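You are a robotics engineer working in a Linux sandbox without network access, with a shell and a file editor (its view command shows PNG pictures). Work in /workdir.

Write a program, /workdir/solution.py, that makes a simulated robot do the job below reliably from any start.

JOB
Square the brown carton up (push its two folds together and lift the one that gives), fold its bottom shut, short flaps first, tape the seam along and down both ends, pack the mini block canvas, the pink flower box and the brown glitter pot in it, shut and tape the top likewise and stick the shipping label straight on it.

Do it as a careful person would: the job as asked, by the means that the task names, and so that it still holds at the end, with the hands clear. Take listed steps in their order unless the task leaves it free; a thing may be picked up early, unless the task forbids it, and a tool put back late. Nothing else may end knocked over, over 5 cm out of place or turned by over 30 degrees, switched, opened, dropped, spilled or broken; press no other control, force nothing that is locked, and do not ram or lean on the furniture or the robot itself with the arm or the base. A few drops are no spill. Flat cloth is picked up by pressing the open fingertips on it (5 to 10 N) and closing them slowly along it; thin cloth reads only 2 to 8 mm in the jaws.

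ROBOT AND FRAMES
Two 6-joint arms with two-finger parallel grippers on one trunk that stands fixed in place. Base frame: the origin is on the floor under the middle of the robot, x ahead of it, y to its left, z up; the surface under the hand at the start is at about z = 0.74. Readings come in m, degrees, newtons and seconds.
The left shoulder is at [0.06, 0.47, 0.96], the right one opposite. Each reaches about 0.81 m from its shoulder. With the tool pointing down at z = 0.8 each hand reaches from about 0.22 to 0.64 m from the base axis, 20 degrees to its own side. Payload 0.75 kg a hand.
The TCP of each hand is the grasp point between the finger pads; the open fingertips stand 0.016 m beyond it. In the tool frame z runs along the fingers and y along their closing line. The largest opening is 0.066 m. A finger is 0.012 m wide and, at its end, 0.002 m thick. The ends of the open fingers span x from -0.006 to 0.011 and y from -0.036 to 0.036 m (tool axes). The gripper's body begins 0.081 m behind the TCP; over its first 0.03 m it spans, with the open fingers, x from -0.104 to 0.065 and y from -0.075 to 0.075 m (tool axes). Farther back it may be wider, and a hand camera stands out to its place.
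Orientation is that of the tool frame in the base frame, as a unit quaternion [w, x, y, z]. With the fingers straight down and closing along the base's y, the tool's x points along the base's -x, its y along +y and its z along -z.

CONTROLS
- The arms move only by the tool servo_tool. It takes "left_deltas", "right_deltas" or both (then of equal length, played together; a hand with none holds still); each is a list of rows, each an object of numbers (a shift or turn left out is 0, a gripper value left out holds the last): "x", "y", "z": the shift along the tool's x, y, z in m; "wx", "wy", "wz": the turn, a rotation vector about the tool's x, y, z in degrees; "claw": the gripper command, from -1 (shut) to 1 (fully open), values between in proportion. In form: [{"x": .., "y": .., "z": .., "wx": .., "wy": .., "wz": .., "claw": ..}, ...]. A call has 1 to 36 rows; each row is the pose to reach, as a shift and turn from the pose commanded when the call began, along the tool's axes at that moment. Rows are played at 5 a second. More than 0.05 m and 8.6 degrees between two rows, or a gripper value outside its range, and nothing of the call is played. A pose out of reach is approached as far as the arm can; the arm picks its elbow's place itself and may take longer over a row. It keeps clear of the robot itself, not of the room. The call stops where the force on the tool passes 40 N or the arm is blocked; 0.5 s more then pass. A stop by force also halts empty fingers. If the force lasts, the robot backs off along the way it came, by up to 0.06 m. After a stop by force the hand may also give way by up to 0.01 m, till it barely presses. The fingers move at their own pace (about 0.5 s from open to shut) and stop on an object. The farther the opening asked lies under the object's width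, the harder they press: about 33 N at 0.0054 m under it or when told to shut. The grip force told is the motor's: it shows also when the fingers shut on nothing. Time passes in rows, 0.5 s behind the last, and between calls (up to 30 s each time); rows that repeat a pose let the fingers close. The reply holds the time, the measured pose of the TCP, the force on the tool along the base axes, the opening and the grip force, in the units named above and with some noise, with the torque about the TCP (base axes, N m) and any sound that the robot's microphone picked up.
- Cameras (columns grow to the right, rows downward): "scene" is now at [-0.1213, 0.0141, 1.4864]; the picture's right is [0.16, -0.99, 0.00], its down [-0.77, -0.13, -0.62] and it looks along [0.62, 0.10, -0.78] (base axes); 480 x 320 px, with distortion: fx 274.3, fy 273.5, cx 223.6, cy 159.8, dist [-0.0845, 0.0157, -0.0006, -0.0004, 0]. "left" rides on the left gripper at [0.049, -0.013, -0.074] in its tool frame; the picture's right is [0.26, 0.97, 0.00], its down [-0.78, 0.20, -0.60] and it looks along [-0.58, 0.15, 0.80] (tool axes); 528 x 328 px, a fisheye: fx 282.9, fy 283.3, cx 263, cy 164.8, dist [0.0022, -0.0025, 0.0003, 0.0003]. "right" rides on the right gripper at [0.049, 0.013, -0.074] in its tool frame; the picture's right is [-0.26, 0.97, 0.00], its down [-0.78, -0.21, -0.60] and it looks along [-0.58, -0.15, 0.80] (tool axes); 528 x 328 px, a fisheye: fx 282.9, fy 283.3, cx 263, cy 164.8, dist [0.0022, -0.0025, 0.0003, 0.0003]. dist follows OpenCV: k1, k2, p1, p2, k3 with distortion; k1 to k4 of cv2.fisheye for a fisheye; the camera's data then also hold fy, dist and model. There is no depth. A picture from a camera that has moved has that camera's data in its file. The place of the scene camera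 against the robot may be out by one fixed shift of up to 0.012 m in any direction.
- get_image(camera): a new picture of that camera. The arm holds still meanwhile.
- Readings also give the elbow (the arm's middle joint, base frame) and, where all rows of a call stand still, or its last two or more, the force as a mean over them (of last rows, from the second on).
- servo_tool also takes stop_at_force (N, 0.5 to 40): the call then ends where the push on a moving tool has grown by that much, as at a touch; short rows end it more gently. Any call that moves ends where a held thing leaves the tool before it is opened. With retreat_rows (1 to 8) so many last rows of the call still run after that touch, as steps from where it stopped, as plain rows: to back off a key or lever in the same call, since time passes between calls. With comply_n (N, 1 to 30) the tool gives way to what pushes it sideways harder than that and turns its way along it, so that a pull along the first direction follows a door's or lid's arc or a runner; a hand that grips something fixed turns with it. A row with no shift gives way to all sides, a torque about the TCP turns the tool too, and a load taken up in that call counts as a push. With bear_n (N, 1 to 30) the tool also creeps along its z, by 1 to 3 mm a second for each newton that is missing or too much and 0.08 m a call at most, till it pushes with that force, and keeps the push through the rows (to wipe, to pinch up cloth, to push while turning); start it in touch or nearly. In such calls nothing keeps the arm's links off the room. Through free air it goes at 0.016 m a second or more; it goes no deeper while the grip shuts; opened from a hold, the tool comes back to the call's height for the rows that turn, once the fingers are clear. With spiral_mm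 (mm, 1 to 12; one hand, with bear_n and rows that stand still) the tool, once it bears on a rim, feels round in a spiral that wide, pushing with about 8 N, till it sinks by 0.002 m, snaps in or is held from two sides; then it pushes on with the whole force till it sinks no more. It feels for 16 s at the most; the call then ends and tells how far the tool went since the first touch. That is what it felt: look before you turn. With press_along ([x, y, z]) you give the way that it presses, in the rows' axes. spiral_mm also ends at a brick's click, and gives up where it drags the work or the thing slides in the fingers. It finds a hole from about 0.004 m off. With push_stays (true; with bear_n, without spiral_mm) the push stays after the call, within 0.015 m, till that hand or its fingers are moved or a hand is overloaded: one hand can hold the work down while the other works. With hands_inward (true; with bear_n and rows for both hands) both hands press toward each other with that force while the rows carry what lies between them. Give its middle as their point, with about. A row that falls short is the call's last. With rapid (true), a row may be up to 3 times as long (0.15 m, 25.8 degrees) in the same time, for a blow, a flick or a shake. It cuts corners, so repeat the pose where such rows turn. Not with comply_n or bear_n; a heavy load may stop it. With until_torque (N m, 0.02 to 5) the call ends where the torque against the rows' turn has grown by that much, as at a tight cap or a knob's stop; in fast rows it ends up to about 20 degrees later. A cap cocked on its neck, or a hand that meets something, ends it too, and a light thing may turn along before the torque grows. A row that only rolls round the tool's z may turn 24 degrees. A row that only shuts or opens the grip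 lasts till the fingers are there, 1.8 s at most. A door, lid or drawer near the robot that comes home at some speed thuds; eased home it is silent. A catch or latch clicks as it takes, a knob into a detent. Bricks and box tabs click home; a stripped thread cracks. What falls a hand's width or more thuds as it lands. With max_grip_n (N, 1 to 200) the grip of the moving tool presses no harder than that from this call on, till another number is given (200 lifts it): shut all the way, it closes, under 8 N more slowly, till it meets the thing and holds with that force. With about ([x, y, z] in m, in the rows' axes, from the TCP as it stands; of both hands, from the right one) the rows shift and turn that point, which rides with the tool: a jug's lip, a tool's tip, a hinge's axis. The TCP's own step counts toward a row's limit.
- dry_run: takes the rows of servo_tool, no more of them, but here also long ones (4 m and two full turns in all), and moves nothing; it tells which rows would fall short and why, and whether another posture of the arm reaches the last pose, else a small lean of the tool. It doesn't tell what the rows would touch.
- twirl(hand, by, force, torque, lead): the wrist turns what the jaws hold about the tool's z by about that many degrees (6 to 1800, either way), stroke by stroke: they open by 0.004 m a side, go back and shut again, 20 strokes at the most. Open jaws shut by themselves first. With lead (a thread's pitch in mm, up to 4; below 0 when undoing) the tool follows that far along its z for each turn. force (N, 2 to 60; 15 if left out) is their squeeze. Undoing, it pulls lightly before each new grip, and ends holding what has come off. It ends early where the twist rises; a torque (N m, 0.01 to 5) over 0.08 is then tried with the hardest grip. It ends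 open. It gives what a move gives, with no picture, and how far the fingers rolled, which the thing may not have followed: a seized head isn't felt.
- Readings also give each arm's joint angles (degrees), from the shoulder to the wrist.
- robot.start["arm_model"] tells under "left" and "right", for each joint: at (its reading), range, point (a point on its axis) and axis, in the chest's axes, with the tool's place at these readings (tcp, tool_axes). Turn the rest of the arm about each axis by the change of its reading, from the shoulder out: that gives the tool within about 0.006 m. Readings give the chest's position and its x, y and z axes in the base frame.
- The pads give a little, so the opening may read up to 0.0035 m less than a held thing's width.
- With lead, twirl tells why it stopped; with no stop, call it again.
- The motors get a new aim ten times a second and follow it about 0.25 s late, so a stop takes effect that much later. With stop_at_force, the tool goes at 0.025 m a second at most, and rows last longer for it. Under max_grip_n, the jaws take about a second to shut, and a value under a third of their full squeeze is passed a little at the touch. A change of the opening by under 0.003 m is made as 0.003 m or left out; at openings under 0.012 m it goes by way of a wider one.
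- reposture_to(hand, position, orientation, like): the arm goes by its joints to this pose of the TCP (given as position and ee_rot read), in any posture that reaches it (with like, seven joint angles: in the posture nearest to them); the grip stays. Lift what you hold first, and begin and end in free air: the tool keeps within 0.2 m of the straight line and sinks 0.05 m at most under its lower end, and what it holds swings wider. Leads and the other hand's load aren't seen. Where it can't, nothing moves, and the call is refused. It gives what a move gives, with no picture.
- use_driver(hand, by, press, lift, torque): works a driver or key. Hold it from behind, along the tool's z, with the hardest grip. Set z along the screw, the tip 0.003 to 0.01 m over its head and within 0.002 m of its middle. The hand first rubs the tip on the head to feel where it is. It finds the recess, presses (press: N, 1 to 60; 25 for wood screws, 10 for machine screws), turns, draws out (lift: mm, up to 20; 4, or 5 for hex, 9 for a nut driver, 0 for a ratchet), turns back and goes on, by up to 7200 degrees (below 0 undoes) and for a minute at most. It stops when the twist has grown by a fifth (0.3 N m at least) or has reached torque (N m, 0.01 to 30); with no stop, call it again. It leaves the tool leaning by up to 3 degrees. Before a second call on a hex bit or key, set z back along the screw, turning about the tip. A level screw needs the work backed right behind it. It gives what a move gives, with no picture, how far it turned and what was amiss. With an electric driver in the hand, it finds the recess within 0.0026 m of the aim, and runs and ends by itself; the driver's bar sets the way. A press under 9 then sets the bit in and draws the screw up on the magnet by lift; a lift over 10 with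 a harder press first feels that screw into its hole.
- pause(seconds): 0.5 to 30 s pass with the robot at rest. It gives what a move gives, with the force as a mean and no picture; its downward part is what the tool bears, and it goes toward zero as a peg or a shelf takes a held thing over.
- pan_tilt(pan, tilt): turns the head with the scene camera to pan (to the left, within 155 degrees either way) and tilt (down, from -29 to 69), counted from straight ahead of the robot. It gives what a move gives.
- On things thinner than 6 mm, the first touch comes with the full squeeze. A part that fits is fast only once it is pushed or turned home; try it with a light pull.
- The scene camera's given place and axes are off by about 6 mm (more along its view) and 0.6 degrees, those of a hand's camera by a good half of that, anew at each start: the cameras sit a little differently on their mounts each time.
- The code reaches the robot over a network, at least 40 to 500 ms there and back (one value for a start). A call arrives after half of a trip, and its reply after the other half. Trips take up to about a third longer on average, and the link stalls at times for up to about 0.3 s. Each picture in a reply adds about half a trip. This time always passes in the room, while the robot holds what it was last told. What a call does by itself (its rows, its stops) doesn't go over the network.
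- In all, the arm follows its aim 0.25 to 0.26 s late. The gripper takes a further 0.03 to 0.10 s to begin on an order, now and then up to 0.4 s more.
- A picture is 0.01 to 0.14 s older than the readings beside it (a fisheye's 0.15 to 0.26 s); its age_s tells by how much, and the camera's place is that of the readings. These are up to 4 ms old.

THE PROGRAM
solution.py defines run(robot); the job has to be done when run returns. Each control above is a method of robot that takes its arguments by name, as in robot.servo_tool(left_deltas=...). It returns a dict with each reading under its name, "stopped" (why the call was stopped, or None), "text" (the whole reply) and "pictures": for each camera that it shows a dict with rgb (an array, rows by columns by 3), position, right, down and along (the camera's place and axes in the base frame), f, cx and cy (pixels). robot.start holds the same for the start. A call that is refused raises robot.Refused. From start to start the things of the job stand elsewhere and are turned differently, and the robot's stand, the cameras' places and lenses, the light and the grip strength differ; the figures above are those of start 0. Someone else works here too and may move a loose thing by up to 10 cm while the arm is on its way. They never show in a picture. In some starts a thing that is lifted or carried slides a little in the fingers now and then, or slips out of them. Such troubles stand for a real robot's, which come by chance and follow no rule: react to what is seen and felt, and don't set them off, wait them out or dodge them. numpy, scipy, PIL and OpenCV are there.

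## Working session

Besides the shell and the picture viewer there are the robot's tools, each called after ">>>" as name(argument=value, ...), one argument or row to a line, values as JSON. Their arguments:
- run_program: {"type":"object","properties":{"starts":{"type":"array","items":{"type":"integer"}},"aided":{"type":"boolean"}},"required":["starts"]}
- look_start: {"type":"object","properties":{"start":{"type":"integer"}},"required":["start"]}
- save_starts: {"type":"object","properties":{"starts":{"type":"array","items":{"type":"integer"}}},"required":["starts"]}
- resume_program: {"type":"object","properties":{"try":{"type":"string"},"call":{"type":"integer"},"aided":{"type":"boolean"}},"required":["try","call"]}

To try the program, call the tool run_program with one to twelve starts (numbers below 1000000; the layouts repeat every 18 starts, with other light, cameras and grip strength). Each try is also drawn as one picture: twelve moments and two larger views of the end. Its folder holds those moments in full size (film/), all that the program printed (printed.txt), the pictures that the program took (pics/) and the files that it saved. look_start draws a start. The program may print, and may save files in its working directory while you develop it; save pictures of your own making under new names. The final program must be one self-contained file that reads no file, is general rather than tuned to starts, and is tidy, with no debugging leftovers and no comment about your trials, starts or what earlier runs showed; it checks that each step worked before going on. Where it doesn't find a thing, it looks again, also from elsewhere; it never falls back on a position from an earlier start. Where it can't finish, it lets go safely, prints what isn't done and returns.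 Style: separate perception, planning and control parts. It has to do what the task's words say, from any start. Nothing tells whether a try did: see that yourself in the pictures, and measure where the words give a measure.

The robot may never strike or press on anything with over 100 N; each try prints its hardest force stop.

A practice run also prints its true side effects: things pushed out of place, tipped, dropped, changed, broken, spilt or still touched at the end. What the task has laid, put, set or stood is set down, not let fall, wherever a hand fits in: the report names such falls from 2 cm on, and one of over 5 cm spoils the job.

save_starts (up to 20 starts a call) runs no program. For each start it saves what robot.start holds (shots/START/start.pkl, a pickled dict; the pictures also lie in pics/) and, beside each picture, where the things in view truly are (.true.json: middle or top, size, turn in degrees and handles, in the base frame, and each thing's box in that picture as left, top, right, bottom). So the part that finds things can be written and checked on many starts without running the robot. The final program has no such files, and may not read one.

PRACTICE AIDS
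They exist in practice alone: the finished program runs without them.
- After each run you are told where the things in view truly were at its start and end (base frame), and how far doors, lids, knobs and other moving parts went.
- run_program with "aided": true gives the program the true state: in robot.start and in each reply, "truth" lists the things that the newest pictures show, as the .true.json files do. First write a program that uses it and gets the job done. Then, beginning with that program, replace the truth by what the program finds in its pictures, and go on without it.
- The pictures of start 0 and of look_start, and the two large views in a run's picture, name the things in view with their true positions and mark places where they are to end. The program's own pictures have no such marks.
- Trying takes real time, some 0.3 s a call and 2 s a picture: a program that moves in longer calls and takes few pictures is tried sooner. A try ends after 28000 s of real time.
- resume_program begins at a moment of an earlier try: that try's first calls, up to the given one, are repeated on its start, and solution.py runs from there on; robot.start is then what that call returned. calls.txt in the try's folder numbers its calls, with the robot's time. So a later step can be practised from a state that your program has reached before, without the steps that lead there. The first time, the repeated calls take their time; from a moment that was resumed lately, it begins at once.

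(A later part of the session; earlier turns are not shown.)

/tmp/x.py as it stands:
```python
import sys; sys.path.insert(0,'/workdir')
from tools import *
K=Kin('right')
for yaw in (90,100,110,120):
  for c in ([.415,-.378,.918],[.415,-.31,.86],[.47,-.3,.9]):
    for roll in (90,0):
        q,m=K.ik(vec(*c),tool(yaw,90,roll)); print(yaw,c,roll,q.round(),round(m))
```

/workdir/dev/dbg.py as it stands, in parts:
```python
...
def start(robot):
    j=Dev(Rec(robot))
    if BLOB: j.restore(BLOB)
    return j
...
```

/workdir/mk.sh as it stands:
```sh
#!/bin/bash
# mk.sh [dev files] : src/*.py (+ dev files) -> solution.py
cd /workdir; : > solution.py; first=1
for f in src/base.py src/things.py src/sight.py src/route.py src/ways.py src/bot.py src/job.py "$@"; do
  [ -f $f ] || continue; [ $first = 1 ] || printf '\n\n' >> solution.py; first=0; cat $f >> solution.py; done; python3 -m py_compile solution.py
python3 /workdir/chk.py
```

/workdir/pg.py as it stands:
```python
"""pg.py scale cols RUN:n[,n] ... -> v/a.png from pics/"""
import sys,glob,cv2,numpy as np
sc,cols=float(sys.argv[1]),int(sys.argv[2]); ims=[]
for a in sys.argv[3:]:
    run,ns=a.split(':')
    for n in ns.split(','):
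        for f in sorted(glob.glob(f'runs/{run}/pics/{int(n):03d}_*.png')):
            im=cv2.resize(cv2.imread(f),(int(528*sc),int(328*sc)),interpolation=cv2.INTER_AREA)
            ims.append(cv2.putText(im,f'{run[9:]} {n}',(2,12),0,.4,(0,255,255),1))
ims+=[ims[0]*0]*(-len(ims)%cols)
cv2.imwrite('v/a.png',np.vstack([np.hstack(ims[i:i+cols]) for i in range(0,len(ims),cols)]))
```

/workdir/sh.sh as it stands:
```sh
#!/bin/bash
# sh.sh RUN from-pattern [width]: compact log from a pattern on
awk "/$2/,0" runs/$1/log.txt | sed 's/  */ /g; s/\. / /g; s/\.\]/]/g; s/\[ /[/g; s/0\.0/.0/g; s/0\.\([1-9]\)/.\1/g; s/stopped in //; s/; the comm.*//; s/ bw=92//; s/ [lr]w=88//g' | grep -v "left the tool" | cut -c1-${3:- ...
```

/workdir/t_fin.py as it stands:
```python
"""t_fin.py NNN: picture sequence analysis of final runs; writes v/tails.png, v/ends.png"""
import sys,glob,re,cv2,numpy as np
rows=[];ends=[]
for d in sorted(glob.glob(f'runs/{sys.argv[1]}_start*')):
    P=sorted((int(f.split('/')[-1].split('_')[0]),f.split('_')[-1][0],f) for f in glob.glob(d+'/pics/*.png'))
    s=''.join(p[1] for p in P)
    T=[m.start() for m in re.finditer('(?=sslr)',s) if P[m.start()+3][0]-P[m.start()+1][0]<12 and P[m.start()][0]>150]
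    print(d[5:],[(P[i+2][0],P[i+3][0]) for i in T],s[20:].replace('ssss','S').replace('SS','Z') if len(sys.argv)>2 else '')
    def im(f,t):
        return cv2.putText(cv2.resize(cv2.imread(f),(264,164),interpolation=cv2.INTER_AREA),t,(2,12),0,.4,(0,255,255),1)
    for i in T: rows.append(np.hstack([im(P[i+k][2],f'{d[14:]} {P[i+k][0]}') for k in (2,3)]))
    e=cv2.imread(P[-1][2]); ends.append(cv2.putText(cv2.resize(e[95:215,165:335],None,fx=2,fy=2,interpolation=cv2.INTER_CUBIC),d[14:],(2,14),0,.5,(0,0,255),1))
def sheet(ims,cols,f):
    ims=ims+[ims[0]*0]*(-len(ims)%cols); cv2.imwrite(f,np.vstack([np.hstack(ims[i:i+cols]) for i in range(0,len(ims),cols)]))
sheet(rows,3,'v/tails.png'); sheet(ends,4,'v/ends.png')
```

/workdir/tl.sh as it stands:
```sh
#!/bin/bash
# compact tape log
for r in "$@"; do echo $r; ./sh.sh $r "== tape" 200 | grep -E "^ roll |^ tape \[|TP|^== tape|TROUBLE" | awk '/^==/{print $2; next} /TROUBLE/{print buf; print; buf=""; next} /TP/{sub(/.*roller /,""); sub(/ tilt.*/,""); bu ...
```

View /workdir/v/ends.png

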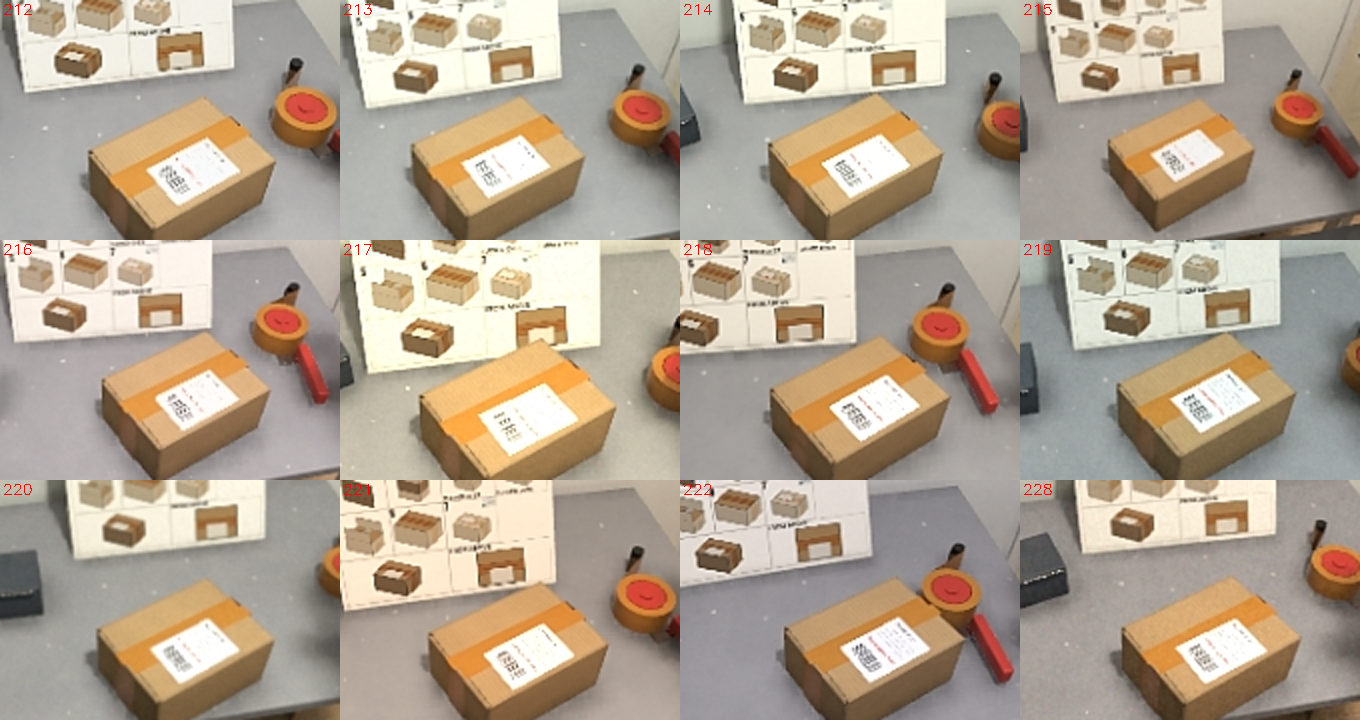

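View /workdir/v/tails.png

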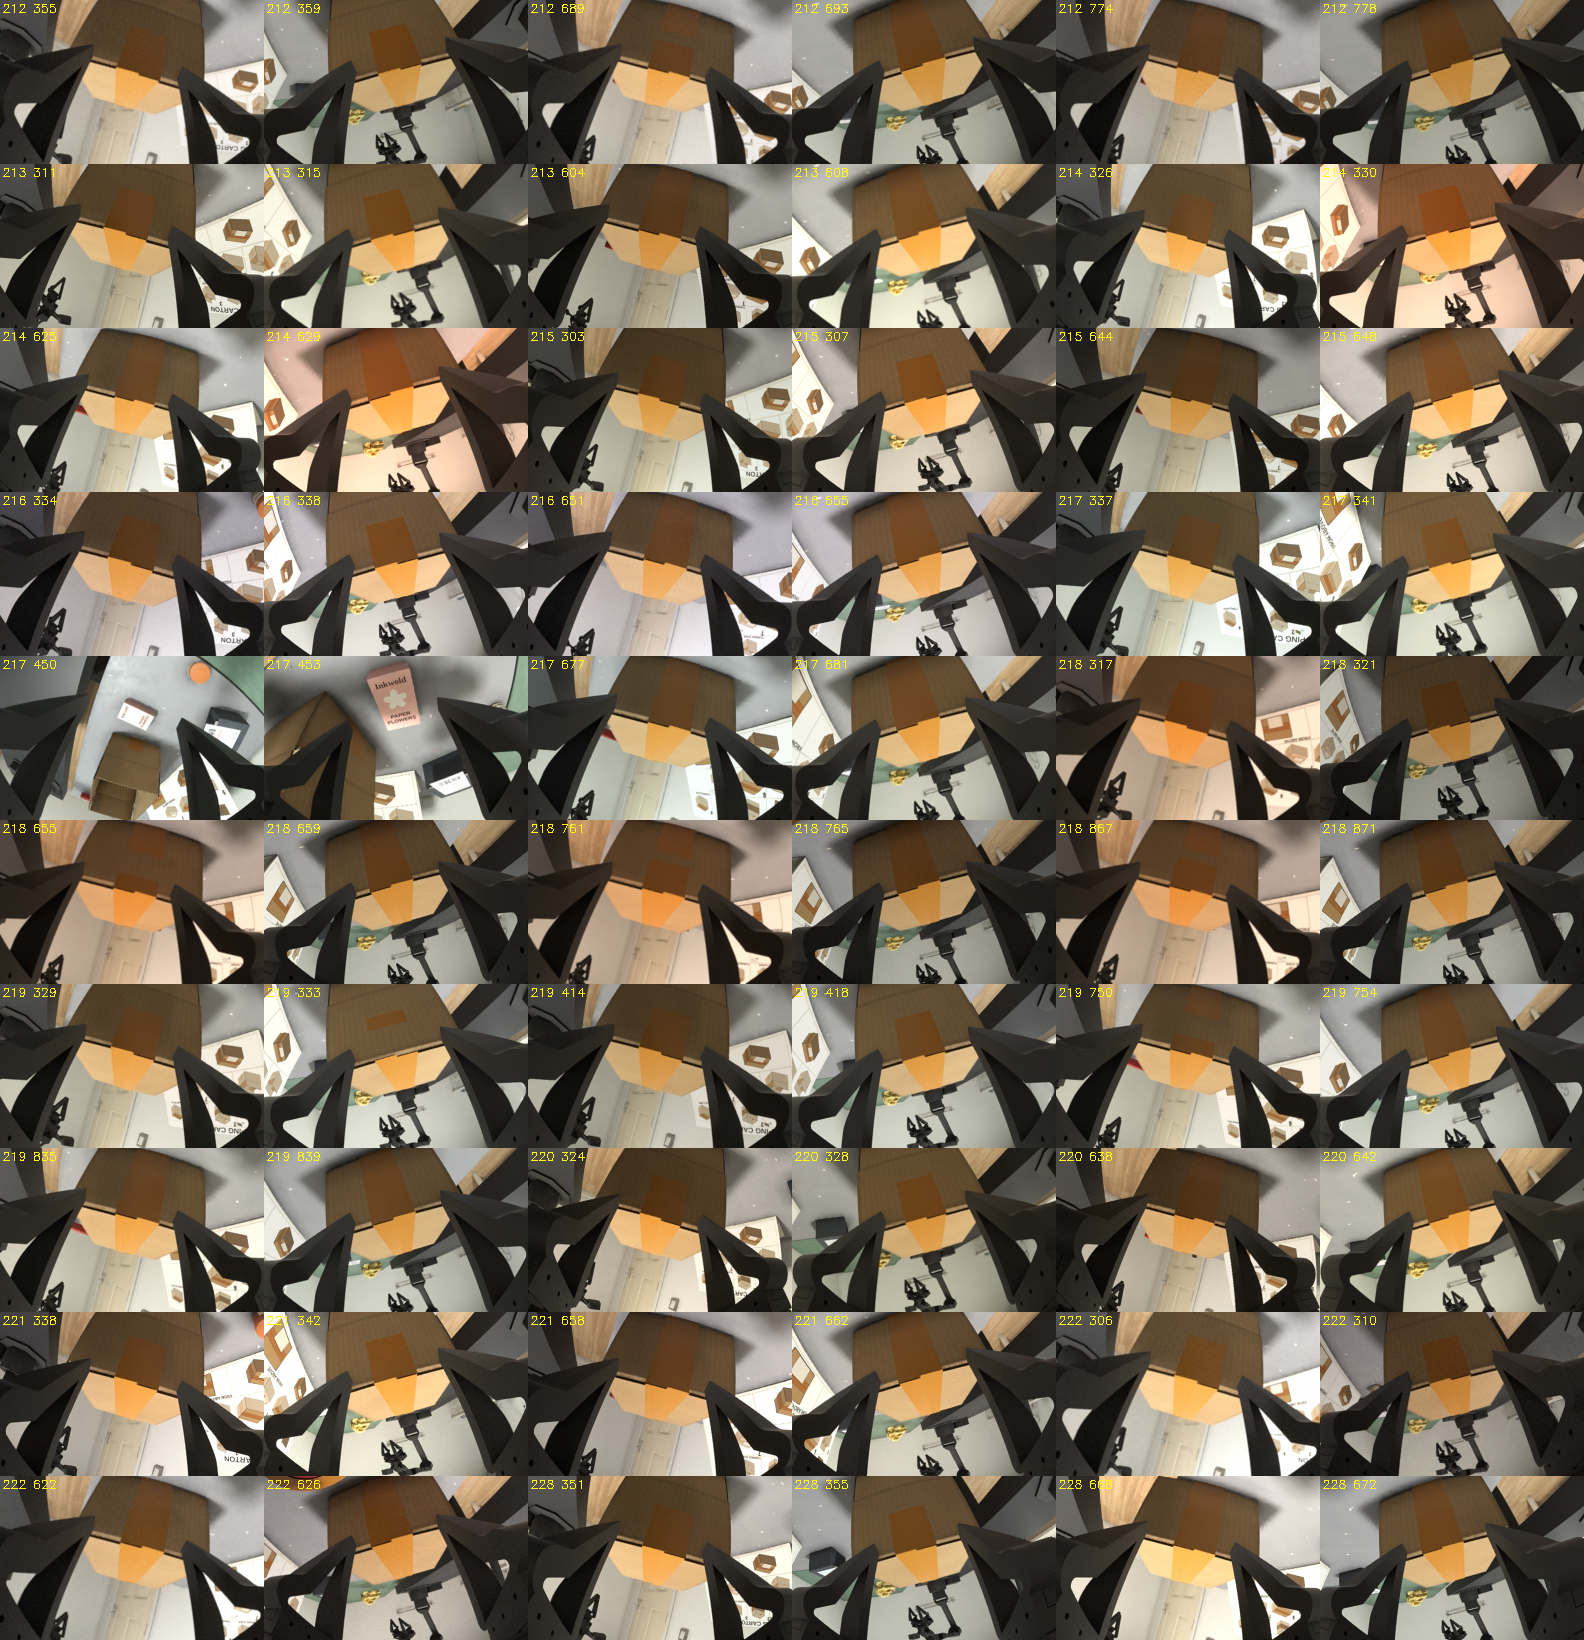

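```bash
cd /workdir; grep -n "def taped" -A14 src/sight.py; python3 pg.py 0.9 3 137_start218:655,761,867 137_start212:689,774 137_start219:750
```

```text
349:def taped(shot, points, across):
350-    """For each of the points on the carton, whether it is more orange than the card on both sides of it."""
351-    def warmth(offsets):
352-        return np.median(sample(shot.warmth, shot.view.project(points[:, None] + np.outer(offsets, across))), axis=1)
353-
354-    side = np.linspace(0.042, 0.06, 5)
355-    return warmth(np.linspace(-0.012, 0.012, 7)) - (warmth(side) + warmth(-side)) / 2
356-
357-
358-def area_inside(shot, carton, colour):
359-    """How much of a level just above the open carton's floor shows a colour, in square metres."""
360-    cell = 0.002
361-    grid = np.array([[carton.at(s, n, 0.035 - LID) for n in np.arange(-0.075, 0.075, cell)] for s in np.arange(-0.1, 0.1, cell)])
362-    return sample(shot.like(colour) * shot.known, shot.view.project(grid), 0).sum() * cell ** 2
363-
```

View /workdir/v/a.png

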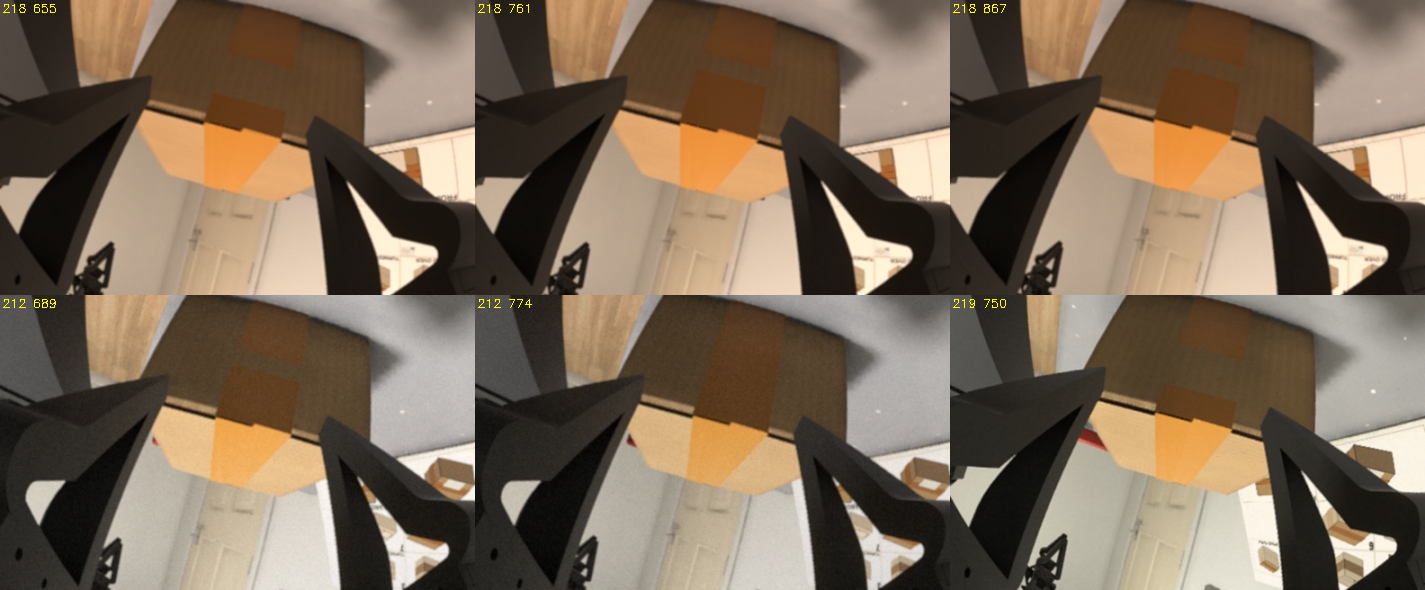

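```bash
cd /workdir && python3 t_fin.py 134 v | cut -c1-200; cat > t_pk.py <<'E'
import sys,glob,re,cv2,numpy as np
ims=[]
for d in sorted(glob.glob(f'runs/{sys.argv[1]}_start*')):
    P=sorted((int(f.split('/')[-1].split('_')[0]),f.split('_')[-1][0],f) for f in glob.glob(d+'/pics/*.png'))
    s=''.join(p[1] for p in P)
    M=[m.start() for m in re.finditer('rssrs{12}',s)]
    if not M: continue
    i=M[-1]+3
    ims.append(cv2.putText(cv2.resize(cv2.imread(P[i][2]),(317,197),interpolation=cv2.INTER_AREA),f'{d[14:]} {P[i][0]}',(2,12),0,.4,(0,255,255),1))
ims+=[ims[0]*0]*(-len(ims)%4); cv2.imwrite('v/a.png',np.vstack([np.hstack(ims[i:i+4]) for i in range(0,len(ims),4)]))
E
python3 t_pk.py 137
```

```text
134_start200 [(297, 301), (612, 616)] llZZZZZZsrsrssrrrsrrSlrZZslsrssrssslsrssrsslsrssrZZZssrsrssrrrsrrSlrZs
134_start201 [(319, 323), (618, 622)] llZslslZZZZSssrsrssrrrsrrSlrZSlsrssrssslsrssrsslsrssrZZZssrsrssrrrsrrSlrZs
134_start202 [(324, 328), (432, 436), (537, 541), (640, 644), (726, 730)] llZslslZZZZZsrsrssrrrsrrSlrSsrsrssrrrsrrrrrSlrZsrsrssrrrsrrSlrZsrsrssrrrsrrSlrSsrsrssrrrsrrSlrs
134_start203 [(345, 349), (664, 668)] llZslslZZZZZSsrsrssrrrsrrSlrZZslsrssrssslsrssrsslsrssrZZZssrsrssrrrsrrSlrZs
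134_start204 [(310, 314), (627, 631)] llSsrsrZZZZZrsrssrrrsrrSlrZZslsrssrssslsrssrsslsrssrZZZssrsrssrrrsrrSlrZs
134_start205 [(328, 332), (732, 736)] llZslslZZZZZsrsrssrrrsrrSlrZZslsrssrssslsrssrsslsrssrZZZssrsrssrrrsrrZsssrsrssrrrsrrSlrZs
134_start206 [(324, 328), (626, 630)] llZslslZZZZZsrsrssrrrsrrSlrZSlsrssrssslsrssrsslsrssrZZZssrsrssrrrsrrSlrZs
134_start207 [(313, 317), (629, 633)] lZZZZZZSsrsrssrrrsrrSlrZZslsrssrssslsrssrsslsrssrZZZssrsrssrrrsrrSlrZs
134_start208 [(320, 324), (666, 670)] llZslZZZZZsrsrssrrrsrrSlrZZslsrssrssslsrsssrSlsrssrsslsrssrZZZssrsrssrrrsrrSlrZs
134_start209 [(328, 332), (649, 653)] llZslZZZZZssrsrssrrrsrrSlrZZslsrssrssslsrssrsslsrssrZZZssrsrssrrrsrrSlrZs
134_start210 [(360, 364)] llsssrrrrrrrrllllllllZslslZZZZZsrsrssrrrsrrSlrSsrsrssrSsssrsrssrSsssrsrssrrrSsssrsrssrsss
134_start211 [(340, 344), (639, 643)] llZslslZlZZZZSssrsrssrrrsrrSlrZSlsrssrssslsrssrsslsrssrZZZssrsrssrrrsrrSlrZs
```

View /workdir/v/a.png

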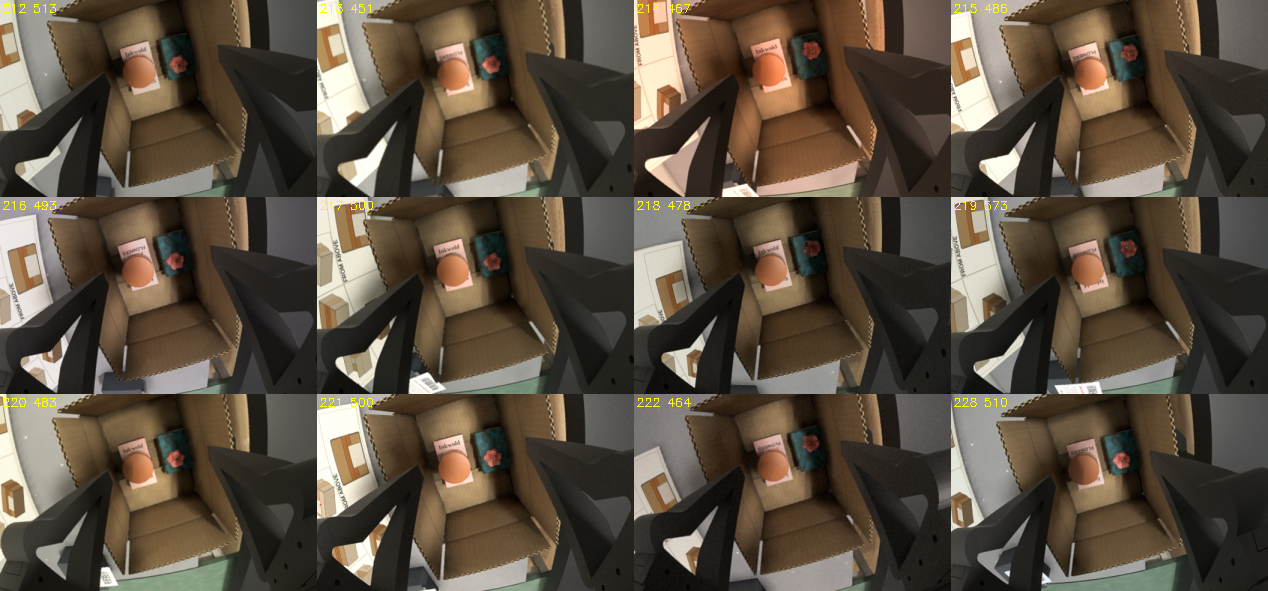

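```bash
cd /workdir && cat dev/x.py; ./mk.sh dev/dbg.py dev/x.py
```

```text
TRIES=4
def run(robot):
    j=start(robot); j.do(*ALL)
```

>>> run_program(
  starts=[212,218,219,221],
  aided=true,
)

```text
start 212: the program ran to its end; ended at 708 s after 352 calls; force stops 0; side effects: none; picture: runs/138_start212/film.png
truly, at the start (base frame, m): mini block canvas middle [0.342, 0.115, 0.757], turned -80.0 degrees; brown carton inside top [0.395, -0.087, 0.823], turned -109.0 degrees; pink flower box middle [0.476, 0.23, 0.757], turned 53.0 degrees; brown glitter pot middle [0.447, 0.129, 0.76], turned 141.0 degrees; shipping label middle [0.599, 0.182, 0.815], turned -107.0 degrees; brown carton back bottom flap middle [0.298, -0.223, 0.751], turned to 0.0 degrees (shut 90.0, open 0.0); brown carton front bottom flap middle [0.35, -0.072, 0.742], turned to 0.0 degrees (shut 90.0, open 0.0); brown carton left bottom flap middle [0.364, -0.045, 0.748], turned to 0.0 degrees (shut 90.0, open 0.0); brown carton back wall middle [0.389, -0.254, 0.751], turned to 178.0 degrees (shut 90.0, open 0.0); brown carton left wall middle [0.451, -0.075, 0.748], turned to 2.0 degrees (shut 90.0, open 0.0); brown carton back top flap middle [0.481, -0.286, 0.751], turned to 0.0 degrees (shut 90.0, open 0.0); brown carton front top flap middle [0.533, -0.134, 0.742], turned to 0.0 degrees (shut 90.0, open 0.0); brown carton left top flap middle [0.539, -0.105, 0.748], turned to 0.0 degrees (shut 90.0, open 0.0)
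truly, at the end (base frame, m): brown carton middle [0.302, -0.237, 0.876], turned -65.0 degrees; mini block canvas middle [0.338, 0.202, 0.757], turned -110.0 degrees; brown carton inside top [0.377, -0.203, 0.926], turned -65.0 degrees; pink flower box middle [0.476, 0.23, 0.757], turned 53.0 degrees; brown glitter pot middle [0.447, 0.129, 0.76], turned 141.0 degrees; shipping label middle [0.599, 0.182, 0.815], turned -107.0 degrees; brown carton right wall middle [0.425, -0.308, 0.876], turned to 87.6 degrees (shut 90.0, open 0.0); brown carton right bottom flap middle [0.409, -0.27, 0.923], turned to 97.3 degrees (shut 90.0, open 0.0); brown carton front bottom flap middle [0.332, -0.224, 0.956], turned to 53.5 degrees (shut 90.0, open 0.0); red tape gun middle [0.477, -0.534, 0.767], turned -62.0 degrees; brown carton right top flap middle [0.425, -0.308, 0.784], turned to 0.0 degrees (shut 90.0, open 0.0); brown carton back bottom flap middle [0.424, -0.189, 0.956], turned to 53.4 degrees (shut 90.0, open 0.0); brown carton front top flap middle [0.303, -0.237, 0.78], turned to 1.6 degrees (shut 90.0, open 0.0); brown carton left bottom flap middle [0.347, -0.142, 0.922], turned to 99.5 degrees (shut 90.0, open 0.0); brown carton back wall middle [0.454, -0.175, 0.876], turned to 92.4 degrees (shut 90.0, open 0.0); label feeder middle [0.623, 0.175, 0.777], turned -107.0 degrees
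truly, parts that move: brown carton back bottom flap turns from 90 (shut) to 0 (open) degrees: 0 at the start, -0.3 to 90.5 on the way, 53.4 at the end; brown carton front bottom flap turns from 90 (shut) to 0 (open) degrees: 0 at the start, 0 to 90.5 on the way, 53.5 at the end; brown carton left bottom flap turns from 90 (shut) to 0 (open) degrees: 0 at the start, 0 to 168.4 on the way, 99.5 at the end; brown carton back wall turns from 90 (shut) to 0 (open) degrees: 178 at the start, 45 to 178 on the way, 92.4 at the end; brown carton left wall turns from 90 (shut) to 0 (open) degrees: 2 at the start, 2 to 135 on the way, 87.6 at the end; brown carton back top flap turns from 90 (shut) to 0 (open) degrees: 0 at the start, -0.1 to 2.5 on the way, 1.1 at the end; brown carton front top flap turns from 90 (shut) to 0 (open) degrees: 0 at the start, 0 to 1.6 on the way, 1.6 at the end; brown carton left top flap turns from 90 (shut) to 0 (open) degrees: 0 at the start, 0 to 0 on the way, -0 at the end
trouble: the tape gun has slipped in the hand
trouble: the tape gun is nowhere to be seen
trouble: the tape gun is nowhere to be seen
trouble: the tape gun is nowhere to be seen
GAVE UP tape

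start 218: the program ran to its end; ended at 2002 s after 918 calls; force stops 0; side effects: none; picture: runs/138_start218/film.png
truly, at the start (base frame, m): brown carton middle [0.442, -0.074, 0.742], turned -91.0 degrees; mini block canvas middle [0.443, 0.182, 0.757], turned -56.0 degrees; brown carton inside top [0.392, -0.073, 0.823], turned -91.0 degrees; pink flower box middle [0.431, 0.28, 0.757], turned 92.0 degrees; brown glitter pot middle [0.541, 0.116, 0.76], turned 159.0 degrees; shipping label middle [0.549, 0.256, 0.815], turned -94.0 degrees; brown carton front bottom flap middle [0.346, -0.072, 0.742], turned to 0.0 degrees (shut 90.0, open 0.0); brown carton left bottom flap middle [0.35, -0.042, 0.748], turned to 0.0 degrees (shut 90.0, open 0.0); brown carton back bottom flap middle [0.342, -0.232, 0.751], turned to 0.0 degrees (shut 90.0, open 0.0); brown carton left wall middle [0.442, -0.044, 0.748], turned to 2.0 degrees (shut 90.0, open 0.0); brown carton back wall middle [0.439, -0.234, 0.751], turned to 178.0 degrees (shut 90.0, open 0.0); label feeder middle [0.575, 0.254, 0.777], turned -94.0 degrees; brown carton left top flap middle [0.535, -0.046, 0.748], turned to 0.0 degrees (shut 90.0, open 0.0); brown carton front top flap middle [0.538, -0.076, 0.742], turned to 0.0 degrees (shut 90.0, open 0.0); brown carton back top flap middle [0.535, -0.236, 0.751], turned to 0.0 degrees (shut 90.0, open 0.0); carton leaflet middle [0.715, -0.061, 0.873], turned -95.0 degrees
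truly, at the end (base frame, m): brown carton middle [0.464, -0.17, 0.797], turned -67.0 degrees; shipping label middle [0.36, -0.218, 0.855], turned -157.0 degrees; brown carton right top flap middle [0.416, -0.271, 0.845], turned to 95.7 degrees (shut 90.0, open 0.0); brown carton right wall middle [0.433, -0.308, 0.797], turned to 87.7 degrees (shut 90.0, open 0.0); brown carton back top flap middle [0.353, -0.223, 0.853], turned to 90.3 degrees (shut 90.0, open 0.0); brown carton back wall middle [0.316, -0.239, 0.797], turned to 92.3 degrees (shut 90.0, open 0.0); red tape gun middle [0.538, -0.426, 0.769], turned 2.0 degrees; label feeder middle [0.575, 0.254, 0.777], turned -94.0 degrees; brown carton front top flap middle [0.427, -0.186, 0.853], turned to 90.4 degrees (shut 90.0, open 0.0); brown carton left top flap middle [0.364, -0.138, 0.845], turned to 95.2 degrees (shut 90.0, open 0.0)
truly, parts that move: brown carton front bottom flap turns from 90 (shut) to 0 (open) degrees: 0 at the start, 0 to 90.5 on the way, 90 at the end; brown carton left bottom flap turns from 90 (shut) to 0 (open) degrees: 0 at the start, 0 to 165.2 on the way, 89.7 at the end; brown carton back bottom flap turns from 90 (shut) to 0 (open) degrees: 0 at the start, 0 to 90.5 on the way, 90 at the end; brown carton left wall turns from 90 (shut) to 0 (open) degrees: 2 at the start, 2 to 135 on the way, 87.7 at the end; brown carton back wall turns from 90 (shut) to 0 (open) degrees: 178 at the start, 45 to 178 on the way, 92.3 at the end; brown carton left top flap turns from 90 (shut) to 0 (open) degrees: 0 at the start, 0 to 164.1 on the way, 95.2 at the end; brown carton front top flap turns from 90 (shut) to 0 (open) degrees: 0 at the start, -0.8 to 90.4 on the way, 90.4 at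 the end; brown carton back top flap turns from 90 (shut) to 0 (open) degrees: 0 at the start, -1.8 to 90.5 on the way, 90.3 at the end
trouble: the tape is not all on
trouble: the tape is not all on

start 219: the program ran to its end; ended at 1439 s after 749 calls; force stops 0; side effects: none; picture: runs/138_start219/film.png
truly, at the start (base frame, m): brown carton middle [0.385, -0.14, 0.742], turned -90.0 degrees; mini block canvas middle [0.3, 0.05, 0.757], turned -87.0 degrees; brown carton inside top [0.335, -0.14, 0.823], turned -90.0 degrees; pink flower box middle [0.321, 0.221, 0.757], turned 178.0 degrees; brown glitter pot middle [0.404, 0.107, 0.76], turned -8.0 degrees; shipping label middle [0.495, 0.125, 0.815], turned -90.0 degrees; label feeder middle [0.521, 0.125, 0.777], turned -90.0 degrees; brown carton left bottom flap middle [0.293, -0.11, 0.748], turned to 0.0 degrees (shut 90.0, open 0.0); brown carton front bottom flap middle [0.289, -0.14, 0.742], turned to 0.0 degrees (shut 90.0, open 0.0); brown carton left wall middle [0.385, -0.11, 0.748], turned to 2.0 degrees (shut 90.0, open 0.0); brown carton back bottom flap middle [0.289, -0.3, 0.751], turned to 0.0 degrees (shut 90.0, open 0.0); brown carton back wall middle [0.385, -0.3, 0.751], turned to 178.0 degrees (shut 90.0, open 0.0); brown carton left top flap middle [0.477, -0.11, 0.748], turned to 0.0 degrees (shut 90.0, open 0.0); brown carton front top flap middle [0.481, -0.14, 0.742], turned to 0.0 degrees (shut 90.0, open 0.0); brown carton back top flap middle [0.481, -0.3, 0.751], turned to 0.0 degrees (shut 90.0, open 0.0); carton leaflet middle [0.709, -0.22, 0.873], turned -90.0 degrees
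truly, at the end (base frame, m): brown carton middle [0.46, -0.168, 0.797], turned -68.0 degrees; shipping label middle [0.36, -0.21, 0.855], turned -156.0 degrees; red tape gun middle [0.412, -0.558, 0.769], turned 13.0 degrees; brown carton right top flap middle [0.411, -0.269, 0.846], turned to 94.2 degrees (shut 90.0, open 0.0); brown carton right wall middle [0.428, -0.306, 0.797], turned to 87.6 degrees (shut 90.0, open 0.0); brown carton back top flap middle [0.349, -0.221, 0.853], turned to 90.3 degrees (shut 90.0, open 0.0); brown carton back wall middle [0.311, -0.237, 0.797], turned to 92.4 degrees (shut 90.0, open 0.0); label feeder middle [0.521, 0.125, 0.777], turned -90.0 degrees; brown carton front top flap middle [0.422, -0.184, 0.853], turned to 90.4 degrees (shut 90.0, open 0.0); brown carton left top flap middle [0.36, -0.136, 0.846], turned to 95.1 degrees (shut 90.0, open 0.0)
truly, parts that move: brown carton left bottom flap turns from 90 (shut) to 0 (open) degrees: 0 at the start, 0 to 165 on the way, 89.8 at the end; brown carton front bottom flap turns from 90 (shut) to 0 (open) degrees: 0 at the start, -0.4 to 90.5 on the way, 90 at the end; brown carton left wall turns from 90 (shut) to 0 (open) degrees: 2 at the start, 2 to 135 on the way, 87.6 at the end; brown carton back bottom flap turns from 90 (shut) to 0 (open) degrees: 0 at the start, -1.1 to 90.4 on the way, 90 at the end; brown carton back wall turns from 90 (shut) to 0 (open) degrees: 178 at the start, 45 to 178 on the way, 92.4 at the end; brown carton left top flap turns from 90 (shut) to 0 (open) degrees: 0 at the start, 0 to 164 on the way, 95.1 at the end; brown carton front top flap turns from 90 (shut) to 0 (open) degrees: 0 at the start, -1.3 to 90.4 on the way, 90.4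 at the end; brown carton back top flap turns from 90 (shut) to 0 (open) degrees: 0 at the start, -1.8 to 90.4 on the way, 90.3 at the end
trouble: a hand was stopped (stopped in row 5 (right hand): the held

start 221: the program ran to its end; ended at 1518 s after 822 calls; force stops 3, the hardest at 43 N; side effects: none; picture: runs/138_start221/film.png
truly, at the start (base frame, m): mini block canvas middle [0.339, 0.051, 0.757], turned -9.0 degrees; brown carton inside top [0.344, -0.128, 0.823], turned -96.0 degrees; pink flower box middle [0.368, 0.184, 0.757], turned 142.0 degrees; brown glitter pot middle [0.496, 0.029, 0.76], turned 166.0 degrees; shipping label middle [0.578, 0.177, 0.815], turned -83.0 degrees; brown carton left bottom flap middle [0.305, -0.094, 0.748], turned to 0.0 degrees (shut 90.0, open 0.0); brown carton front bottom flap middle [0.298, -0.123, 0.742], turned to 0.0 degrees (shut 90.0, open 0.0); brown carton left wall middle [0.397, -0.103, 0.748], turned to 2.0 degrees (shut 90.0, open 0.0); brown carton back bottom flap middle [0.281, -0.282, 0.751], turned to 0.0 degrees (shut 90.0, open 0.0); brown carton back wall middle [0.377, -0.292, 0.751], turned to 178.0 degrees (shut 90.0, open 0.0); brown carton left top flap middle [0.489, -0.112, 0.748], turned to 0.0 degrees (shut 90.0, open 0.0); brown carton front top flap middle [0.489, -0.143, 0.742], turned to 0.0 degrees (shut 90.0, open 0.0); brown carton back top flap middle [0.473, -0.302, 0.751], turned to 0.0 degrees (shut 90.0, open 0.0); carton leaflet middle [0.691, -0.123, 0.873], turned -90.0 degrees
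truly, at the end (base frame, m): brown carton middle [0.461, -0.159, 0.797], turned -68.0 degrees; shipping label middle [0.35, -0.2, 0.855], turned -157.0 degrees; red tape gun middle [0.455, -0.483, 0.769], turned 10.0 degrees; brown carton right top flap middle [0.412, -0.258, 0.847], turned to 93.2 degrees (shut 90.0, open 0.0); brown carton right wall middle [0.428, -0.295, 0.797], turned to 88.7 degrees (shut 90.0, open 0.0); brown carton back top flap middle [0.349, -0.208, 0.853], turned to 90.4 degrees (shut 90.0, open 0.0); brown carton back wall middle [0.311, -0.224, 0.797], turned to 91.3 degrees (shut 90.0, open 0.0); brown carton front top flap middle [0.424, -0.174, 0.853], turned to 90.4 degrees (shut 90.0, open 0.0); label feeder middle [0.607, 0.178, 0.777], turned -83.0 degrees; brown carton left top flap middle [0.36, -0.125, 0.846], turned to 93.9 degrees (shut 90.0, open 0.0); brown carton left wall middle [0.344, -0.088, 0.797], turned to 88.7 degrees (shut 90.0, open 0.0)
truly, parts that move: brown carton left bottom flap turns from 90 (shut) to 0 (open) degrees: 0 at the start, 0 to 165 on the way, 89.7 at the end; brown carton front bottom flap turns from 90 (shut) to 0 (open) degrees: 0 at the start, 0 to 90.6 on the way, 90 at the end; brown carton left wall turns from 90 (shut) to 0 (open) degrees: 2 at the start, 2 to 135 on the way, 88.7 at the end; brown carton back bottom flap turns from 90 (shut) to 0 (open) degrees: 0 at the start, -0.6 to 90.5 on the way, 90 at the end; brown carton back wall turns from 90 (shut) to 0 (open) degrees: 178 at the start, 45 to 178 on the way, 91.3 at the end; brown carton left top flap turns from 90 (shut) to 0 (open) degrees: 0 at the start, 0 to 161.6 on the way, 93.9 at the end; brown carton front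 top flap turns from 90 (shut) to 0 (open) degrees: 0 at the start, -0.6 to 90.5 on the way, 90.4 at the end; brown carton back top flap turns from 90 (shut) to 0 (open) degrees: 0 at the start, -1.8 to 90.6 on the way, 90.4 at the end
trouble: a hand was stopped (stopped in row 5 (left hand): the force 
trouble: a hand was stopped (stopped in row 5 (left hand): the force 
trouble: a hand was stopped (stopped in row 9 (right hand): the force
```

```bash
cd /workdir; ./tl.sh 138_start218 | sed -n '5,9p' | sed -E 's/^.*\|(n[-0-9]+ d[-0-9]+\[[6-9][0-9] |n[-0-9]+ d[-0-9]+\[10[0-9] )/\1/' | cut -c1-1300; grep -n "TROUBLE\|!!\|^==" runs/138_start221/log.txt | cut -c1-170 | grep -v "held thing left"; grep -n "TROUBLE" -B6 runs/138_start219/log.txt | cut -c1-170
```

```text
tape2
n-1 d-17[104 5 7]|93 19 -34 g0p18|86 21 -33 g0p18|79 25 -31 g0p18|77 25 -28 g0p18|-119 2 60 r, S[-95 -37 74]
 [66 64 65 64 63 62 62 62 62 62 64][74 72 11 1 0 0 0 0 36 34 32 30][85 88 61 55 54 49 46 45 42 35 36 33]

TROUBLE n=639 t=1428 the tape is not all on
1:== look_round t=0 n=0
11:== square t=103 n=54
34:== turn_up_bottom t=199 n=112
40:== fold_short_flaps t=241 n=131
55:== fold_long_flaps t=325 n=174
66:== tape t=395 n=207
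136:== turn_up_top t=582 n=319
154:== pack_canvas t=696 n=374
162:   !! call 393 STOP stopped in row 5 (left hand): the force on the tool passed its limit at 42 N (the readings are from after the 
163:TROUBLE n=393 t=728 a hand was stopped (stopped in row 5 (left hand): the force on the tool passed its limit at 42 N (the readings are from after the stop); the comma
178:   !! call 421 STOP stopped in row 5 (left hand): the force on the tool passed its limit at 43 N (the readings are from after the 
179:TROUBLE n=421 t=773 a hand was stopped (stopped in row 5 (left hand): the force on the tool passed its limit at 43 N (the readings are from after the stop); the comma
202:== pack_box t=870 n=475
215:== pack_pot t=931 n=508
227:== fold_short_flaps2 t=992 n=540
244:== fold_long_flaps2 t=1078 n=585
255:== tape2 t=1150 n=618
299:   !! call 677 STOP stopped in row 9 (right hand): the force on the tool passed its limit at 40 N (the readings are from after the
300:TROUBLE n=678 t=1245 a hand was stopped (stopped in row 9 (right hand): the force on the tool passed its limit at 40 N (the readings are from after the stop); the com
370:== take_label t=1448 n=790
376:== stick_label t=1466 n=800
381:== end t=1517 n=822
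183-   see n=453 er pot [0.416 0.236] -20 s0.76 err[ 5. -7.  0.] 0
184-   see n=455 er pot* [0.42 0.24] -20 s0.89 err[ 9. -3.  0.] 0
185-   see n=465 er pot [0.331 0.012] 0 s0.78 err[ 3. -5.  0.] 0
186-   choose 0.4 [np.float64(15.0), 12] 0s
187-   see n=467 er pot* [0.33  0.012] 0 s0.70 err[ 2. -5.  0.] 0
188-   !! call 472 STOP stopped in row 5 (right hand): the held thing left the tool; the commanded pose is now the measured one
189:TROUBLE n=472 t=902 a hand was stopped (stopped in row 5 (right hand): the held thing left the tool; the commanded pose is now the measured one)
```

```bash
cd /workdir && ./sh.sh 138_start212 "== tape" 40 | cut -c1-200 | head -42
```

```text
== tape t=490 n=238
 see n=239 carton [.384 -.209] 116 s.82 
 see n=240 carton [.383 -.209] 116 s.82 
 see n=242 carton [.384 -.207] 115 s.73 
 see n=246 pe gun [.472 -.483] 17 s.65
 see n=248 pe gun* [.473 -.484] 17 s.71 
 gun slip [-4 0 2] 0 true lean 4 [-8 1 -
 see n=256 carton [.383 -.206] 115 s.63 
 roll [-.085 .035 70 ] -> [-85 6 42] [2 
 gun slip [16 30 2] 0 None
TROUBLE n=262 t=530 the tape gun has sli
 see n=269 pe gun [.359 -.494] 83 s.16 e
 see n=270 pe gun [.181 -.25 ] 89 s.15 e
 see n=272 pe gun* [.677 -.338] 112 s.13
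 see n=275 pe gun* [.213 -.47 ] 75 s.18 
 see n=278 pe gun* [.41 -.538] 67 s.23 e
 see n=281 pe gun* [.476 -.537] -56 s.20
 see n=283 carton [.384 -.209] 117 s.84 
 recovered n=283
 see n=284 carton [.384 -.209] 117 s.84 
 see n=285 carton [.384 -.209] 117 s.84 
 see n=287 carton [.385 -.207] 115 s.74 
 see n=291 pe gun [.367 -.48 ] 81 s.18 M
 see n=293 pe gun [.483 -.537] -55 s.21 
 see n=295 pe gun* [.209 -.54 ] 90 s.15 
 see n=298 pe gun* [.211 -.47 ] 77 s.18 
 see n=301 pe gun* [.417 -.532] 67 s.23 
 see n=304 pe gun* [.485 -.526] -58 s.19
TROUBLE n=305 t=620 the tape gun is nowh
 see n=306 carton [.384 -.209] 117 s.84 
 recovered n=306
 see n=307 carton [.384 -.209] 116 s.84 
 see n=308 carton [.384 -.209] 117 s.84 
 see n=310 carton [.385 -.207] 115 s.74 
 see n=314 pe gun [.379 -.466] 80 s.20 M
 see n=316 pe gun [.491 -.527] -57 s.22 
 see n=318 pe gun* [.657 -.216] 85 s.15 
 see n=321 pe gun* [.213 -.476] 77 s.17 
 see n=324 pe gun* [.426 -.525] 65 s.21 
 see n=327 pe gun* [.497 -.515] -59 s.24
TROUBLE n=328 t=663 the tape gun is nowh
 see n=329 carton [.384 -.209] 117 s.84 
```

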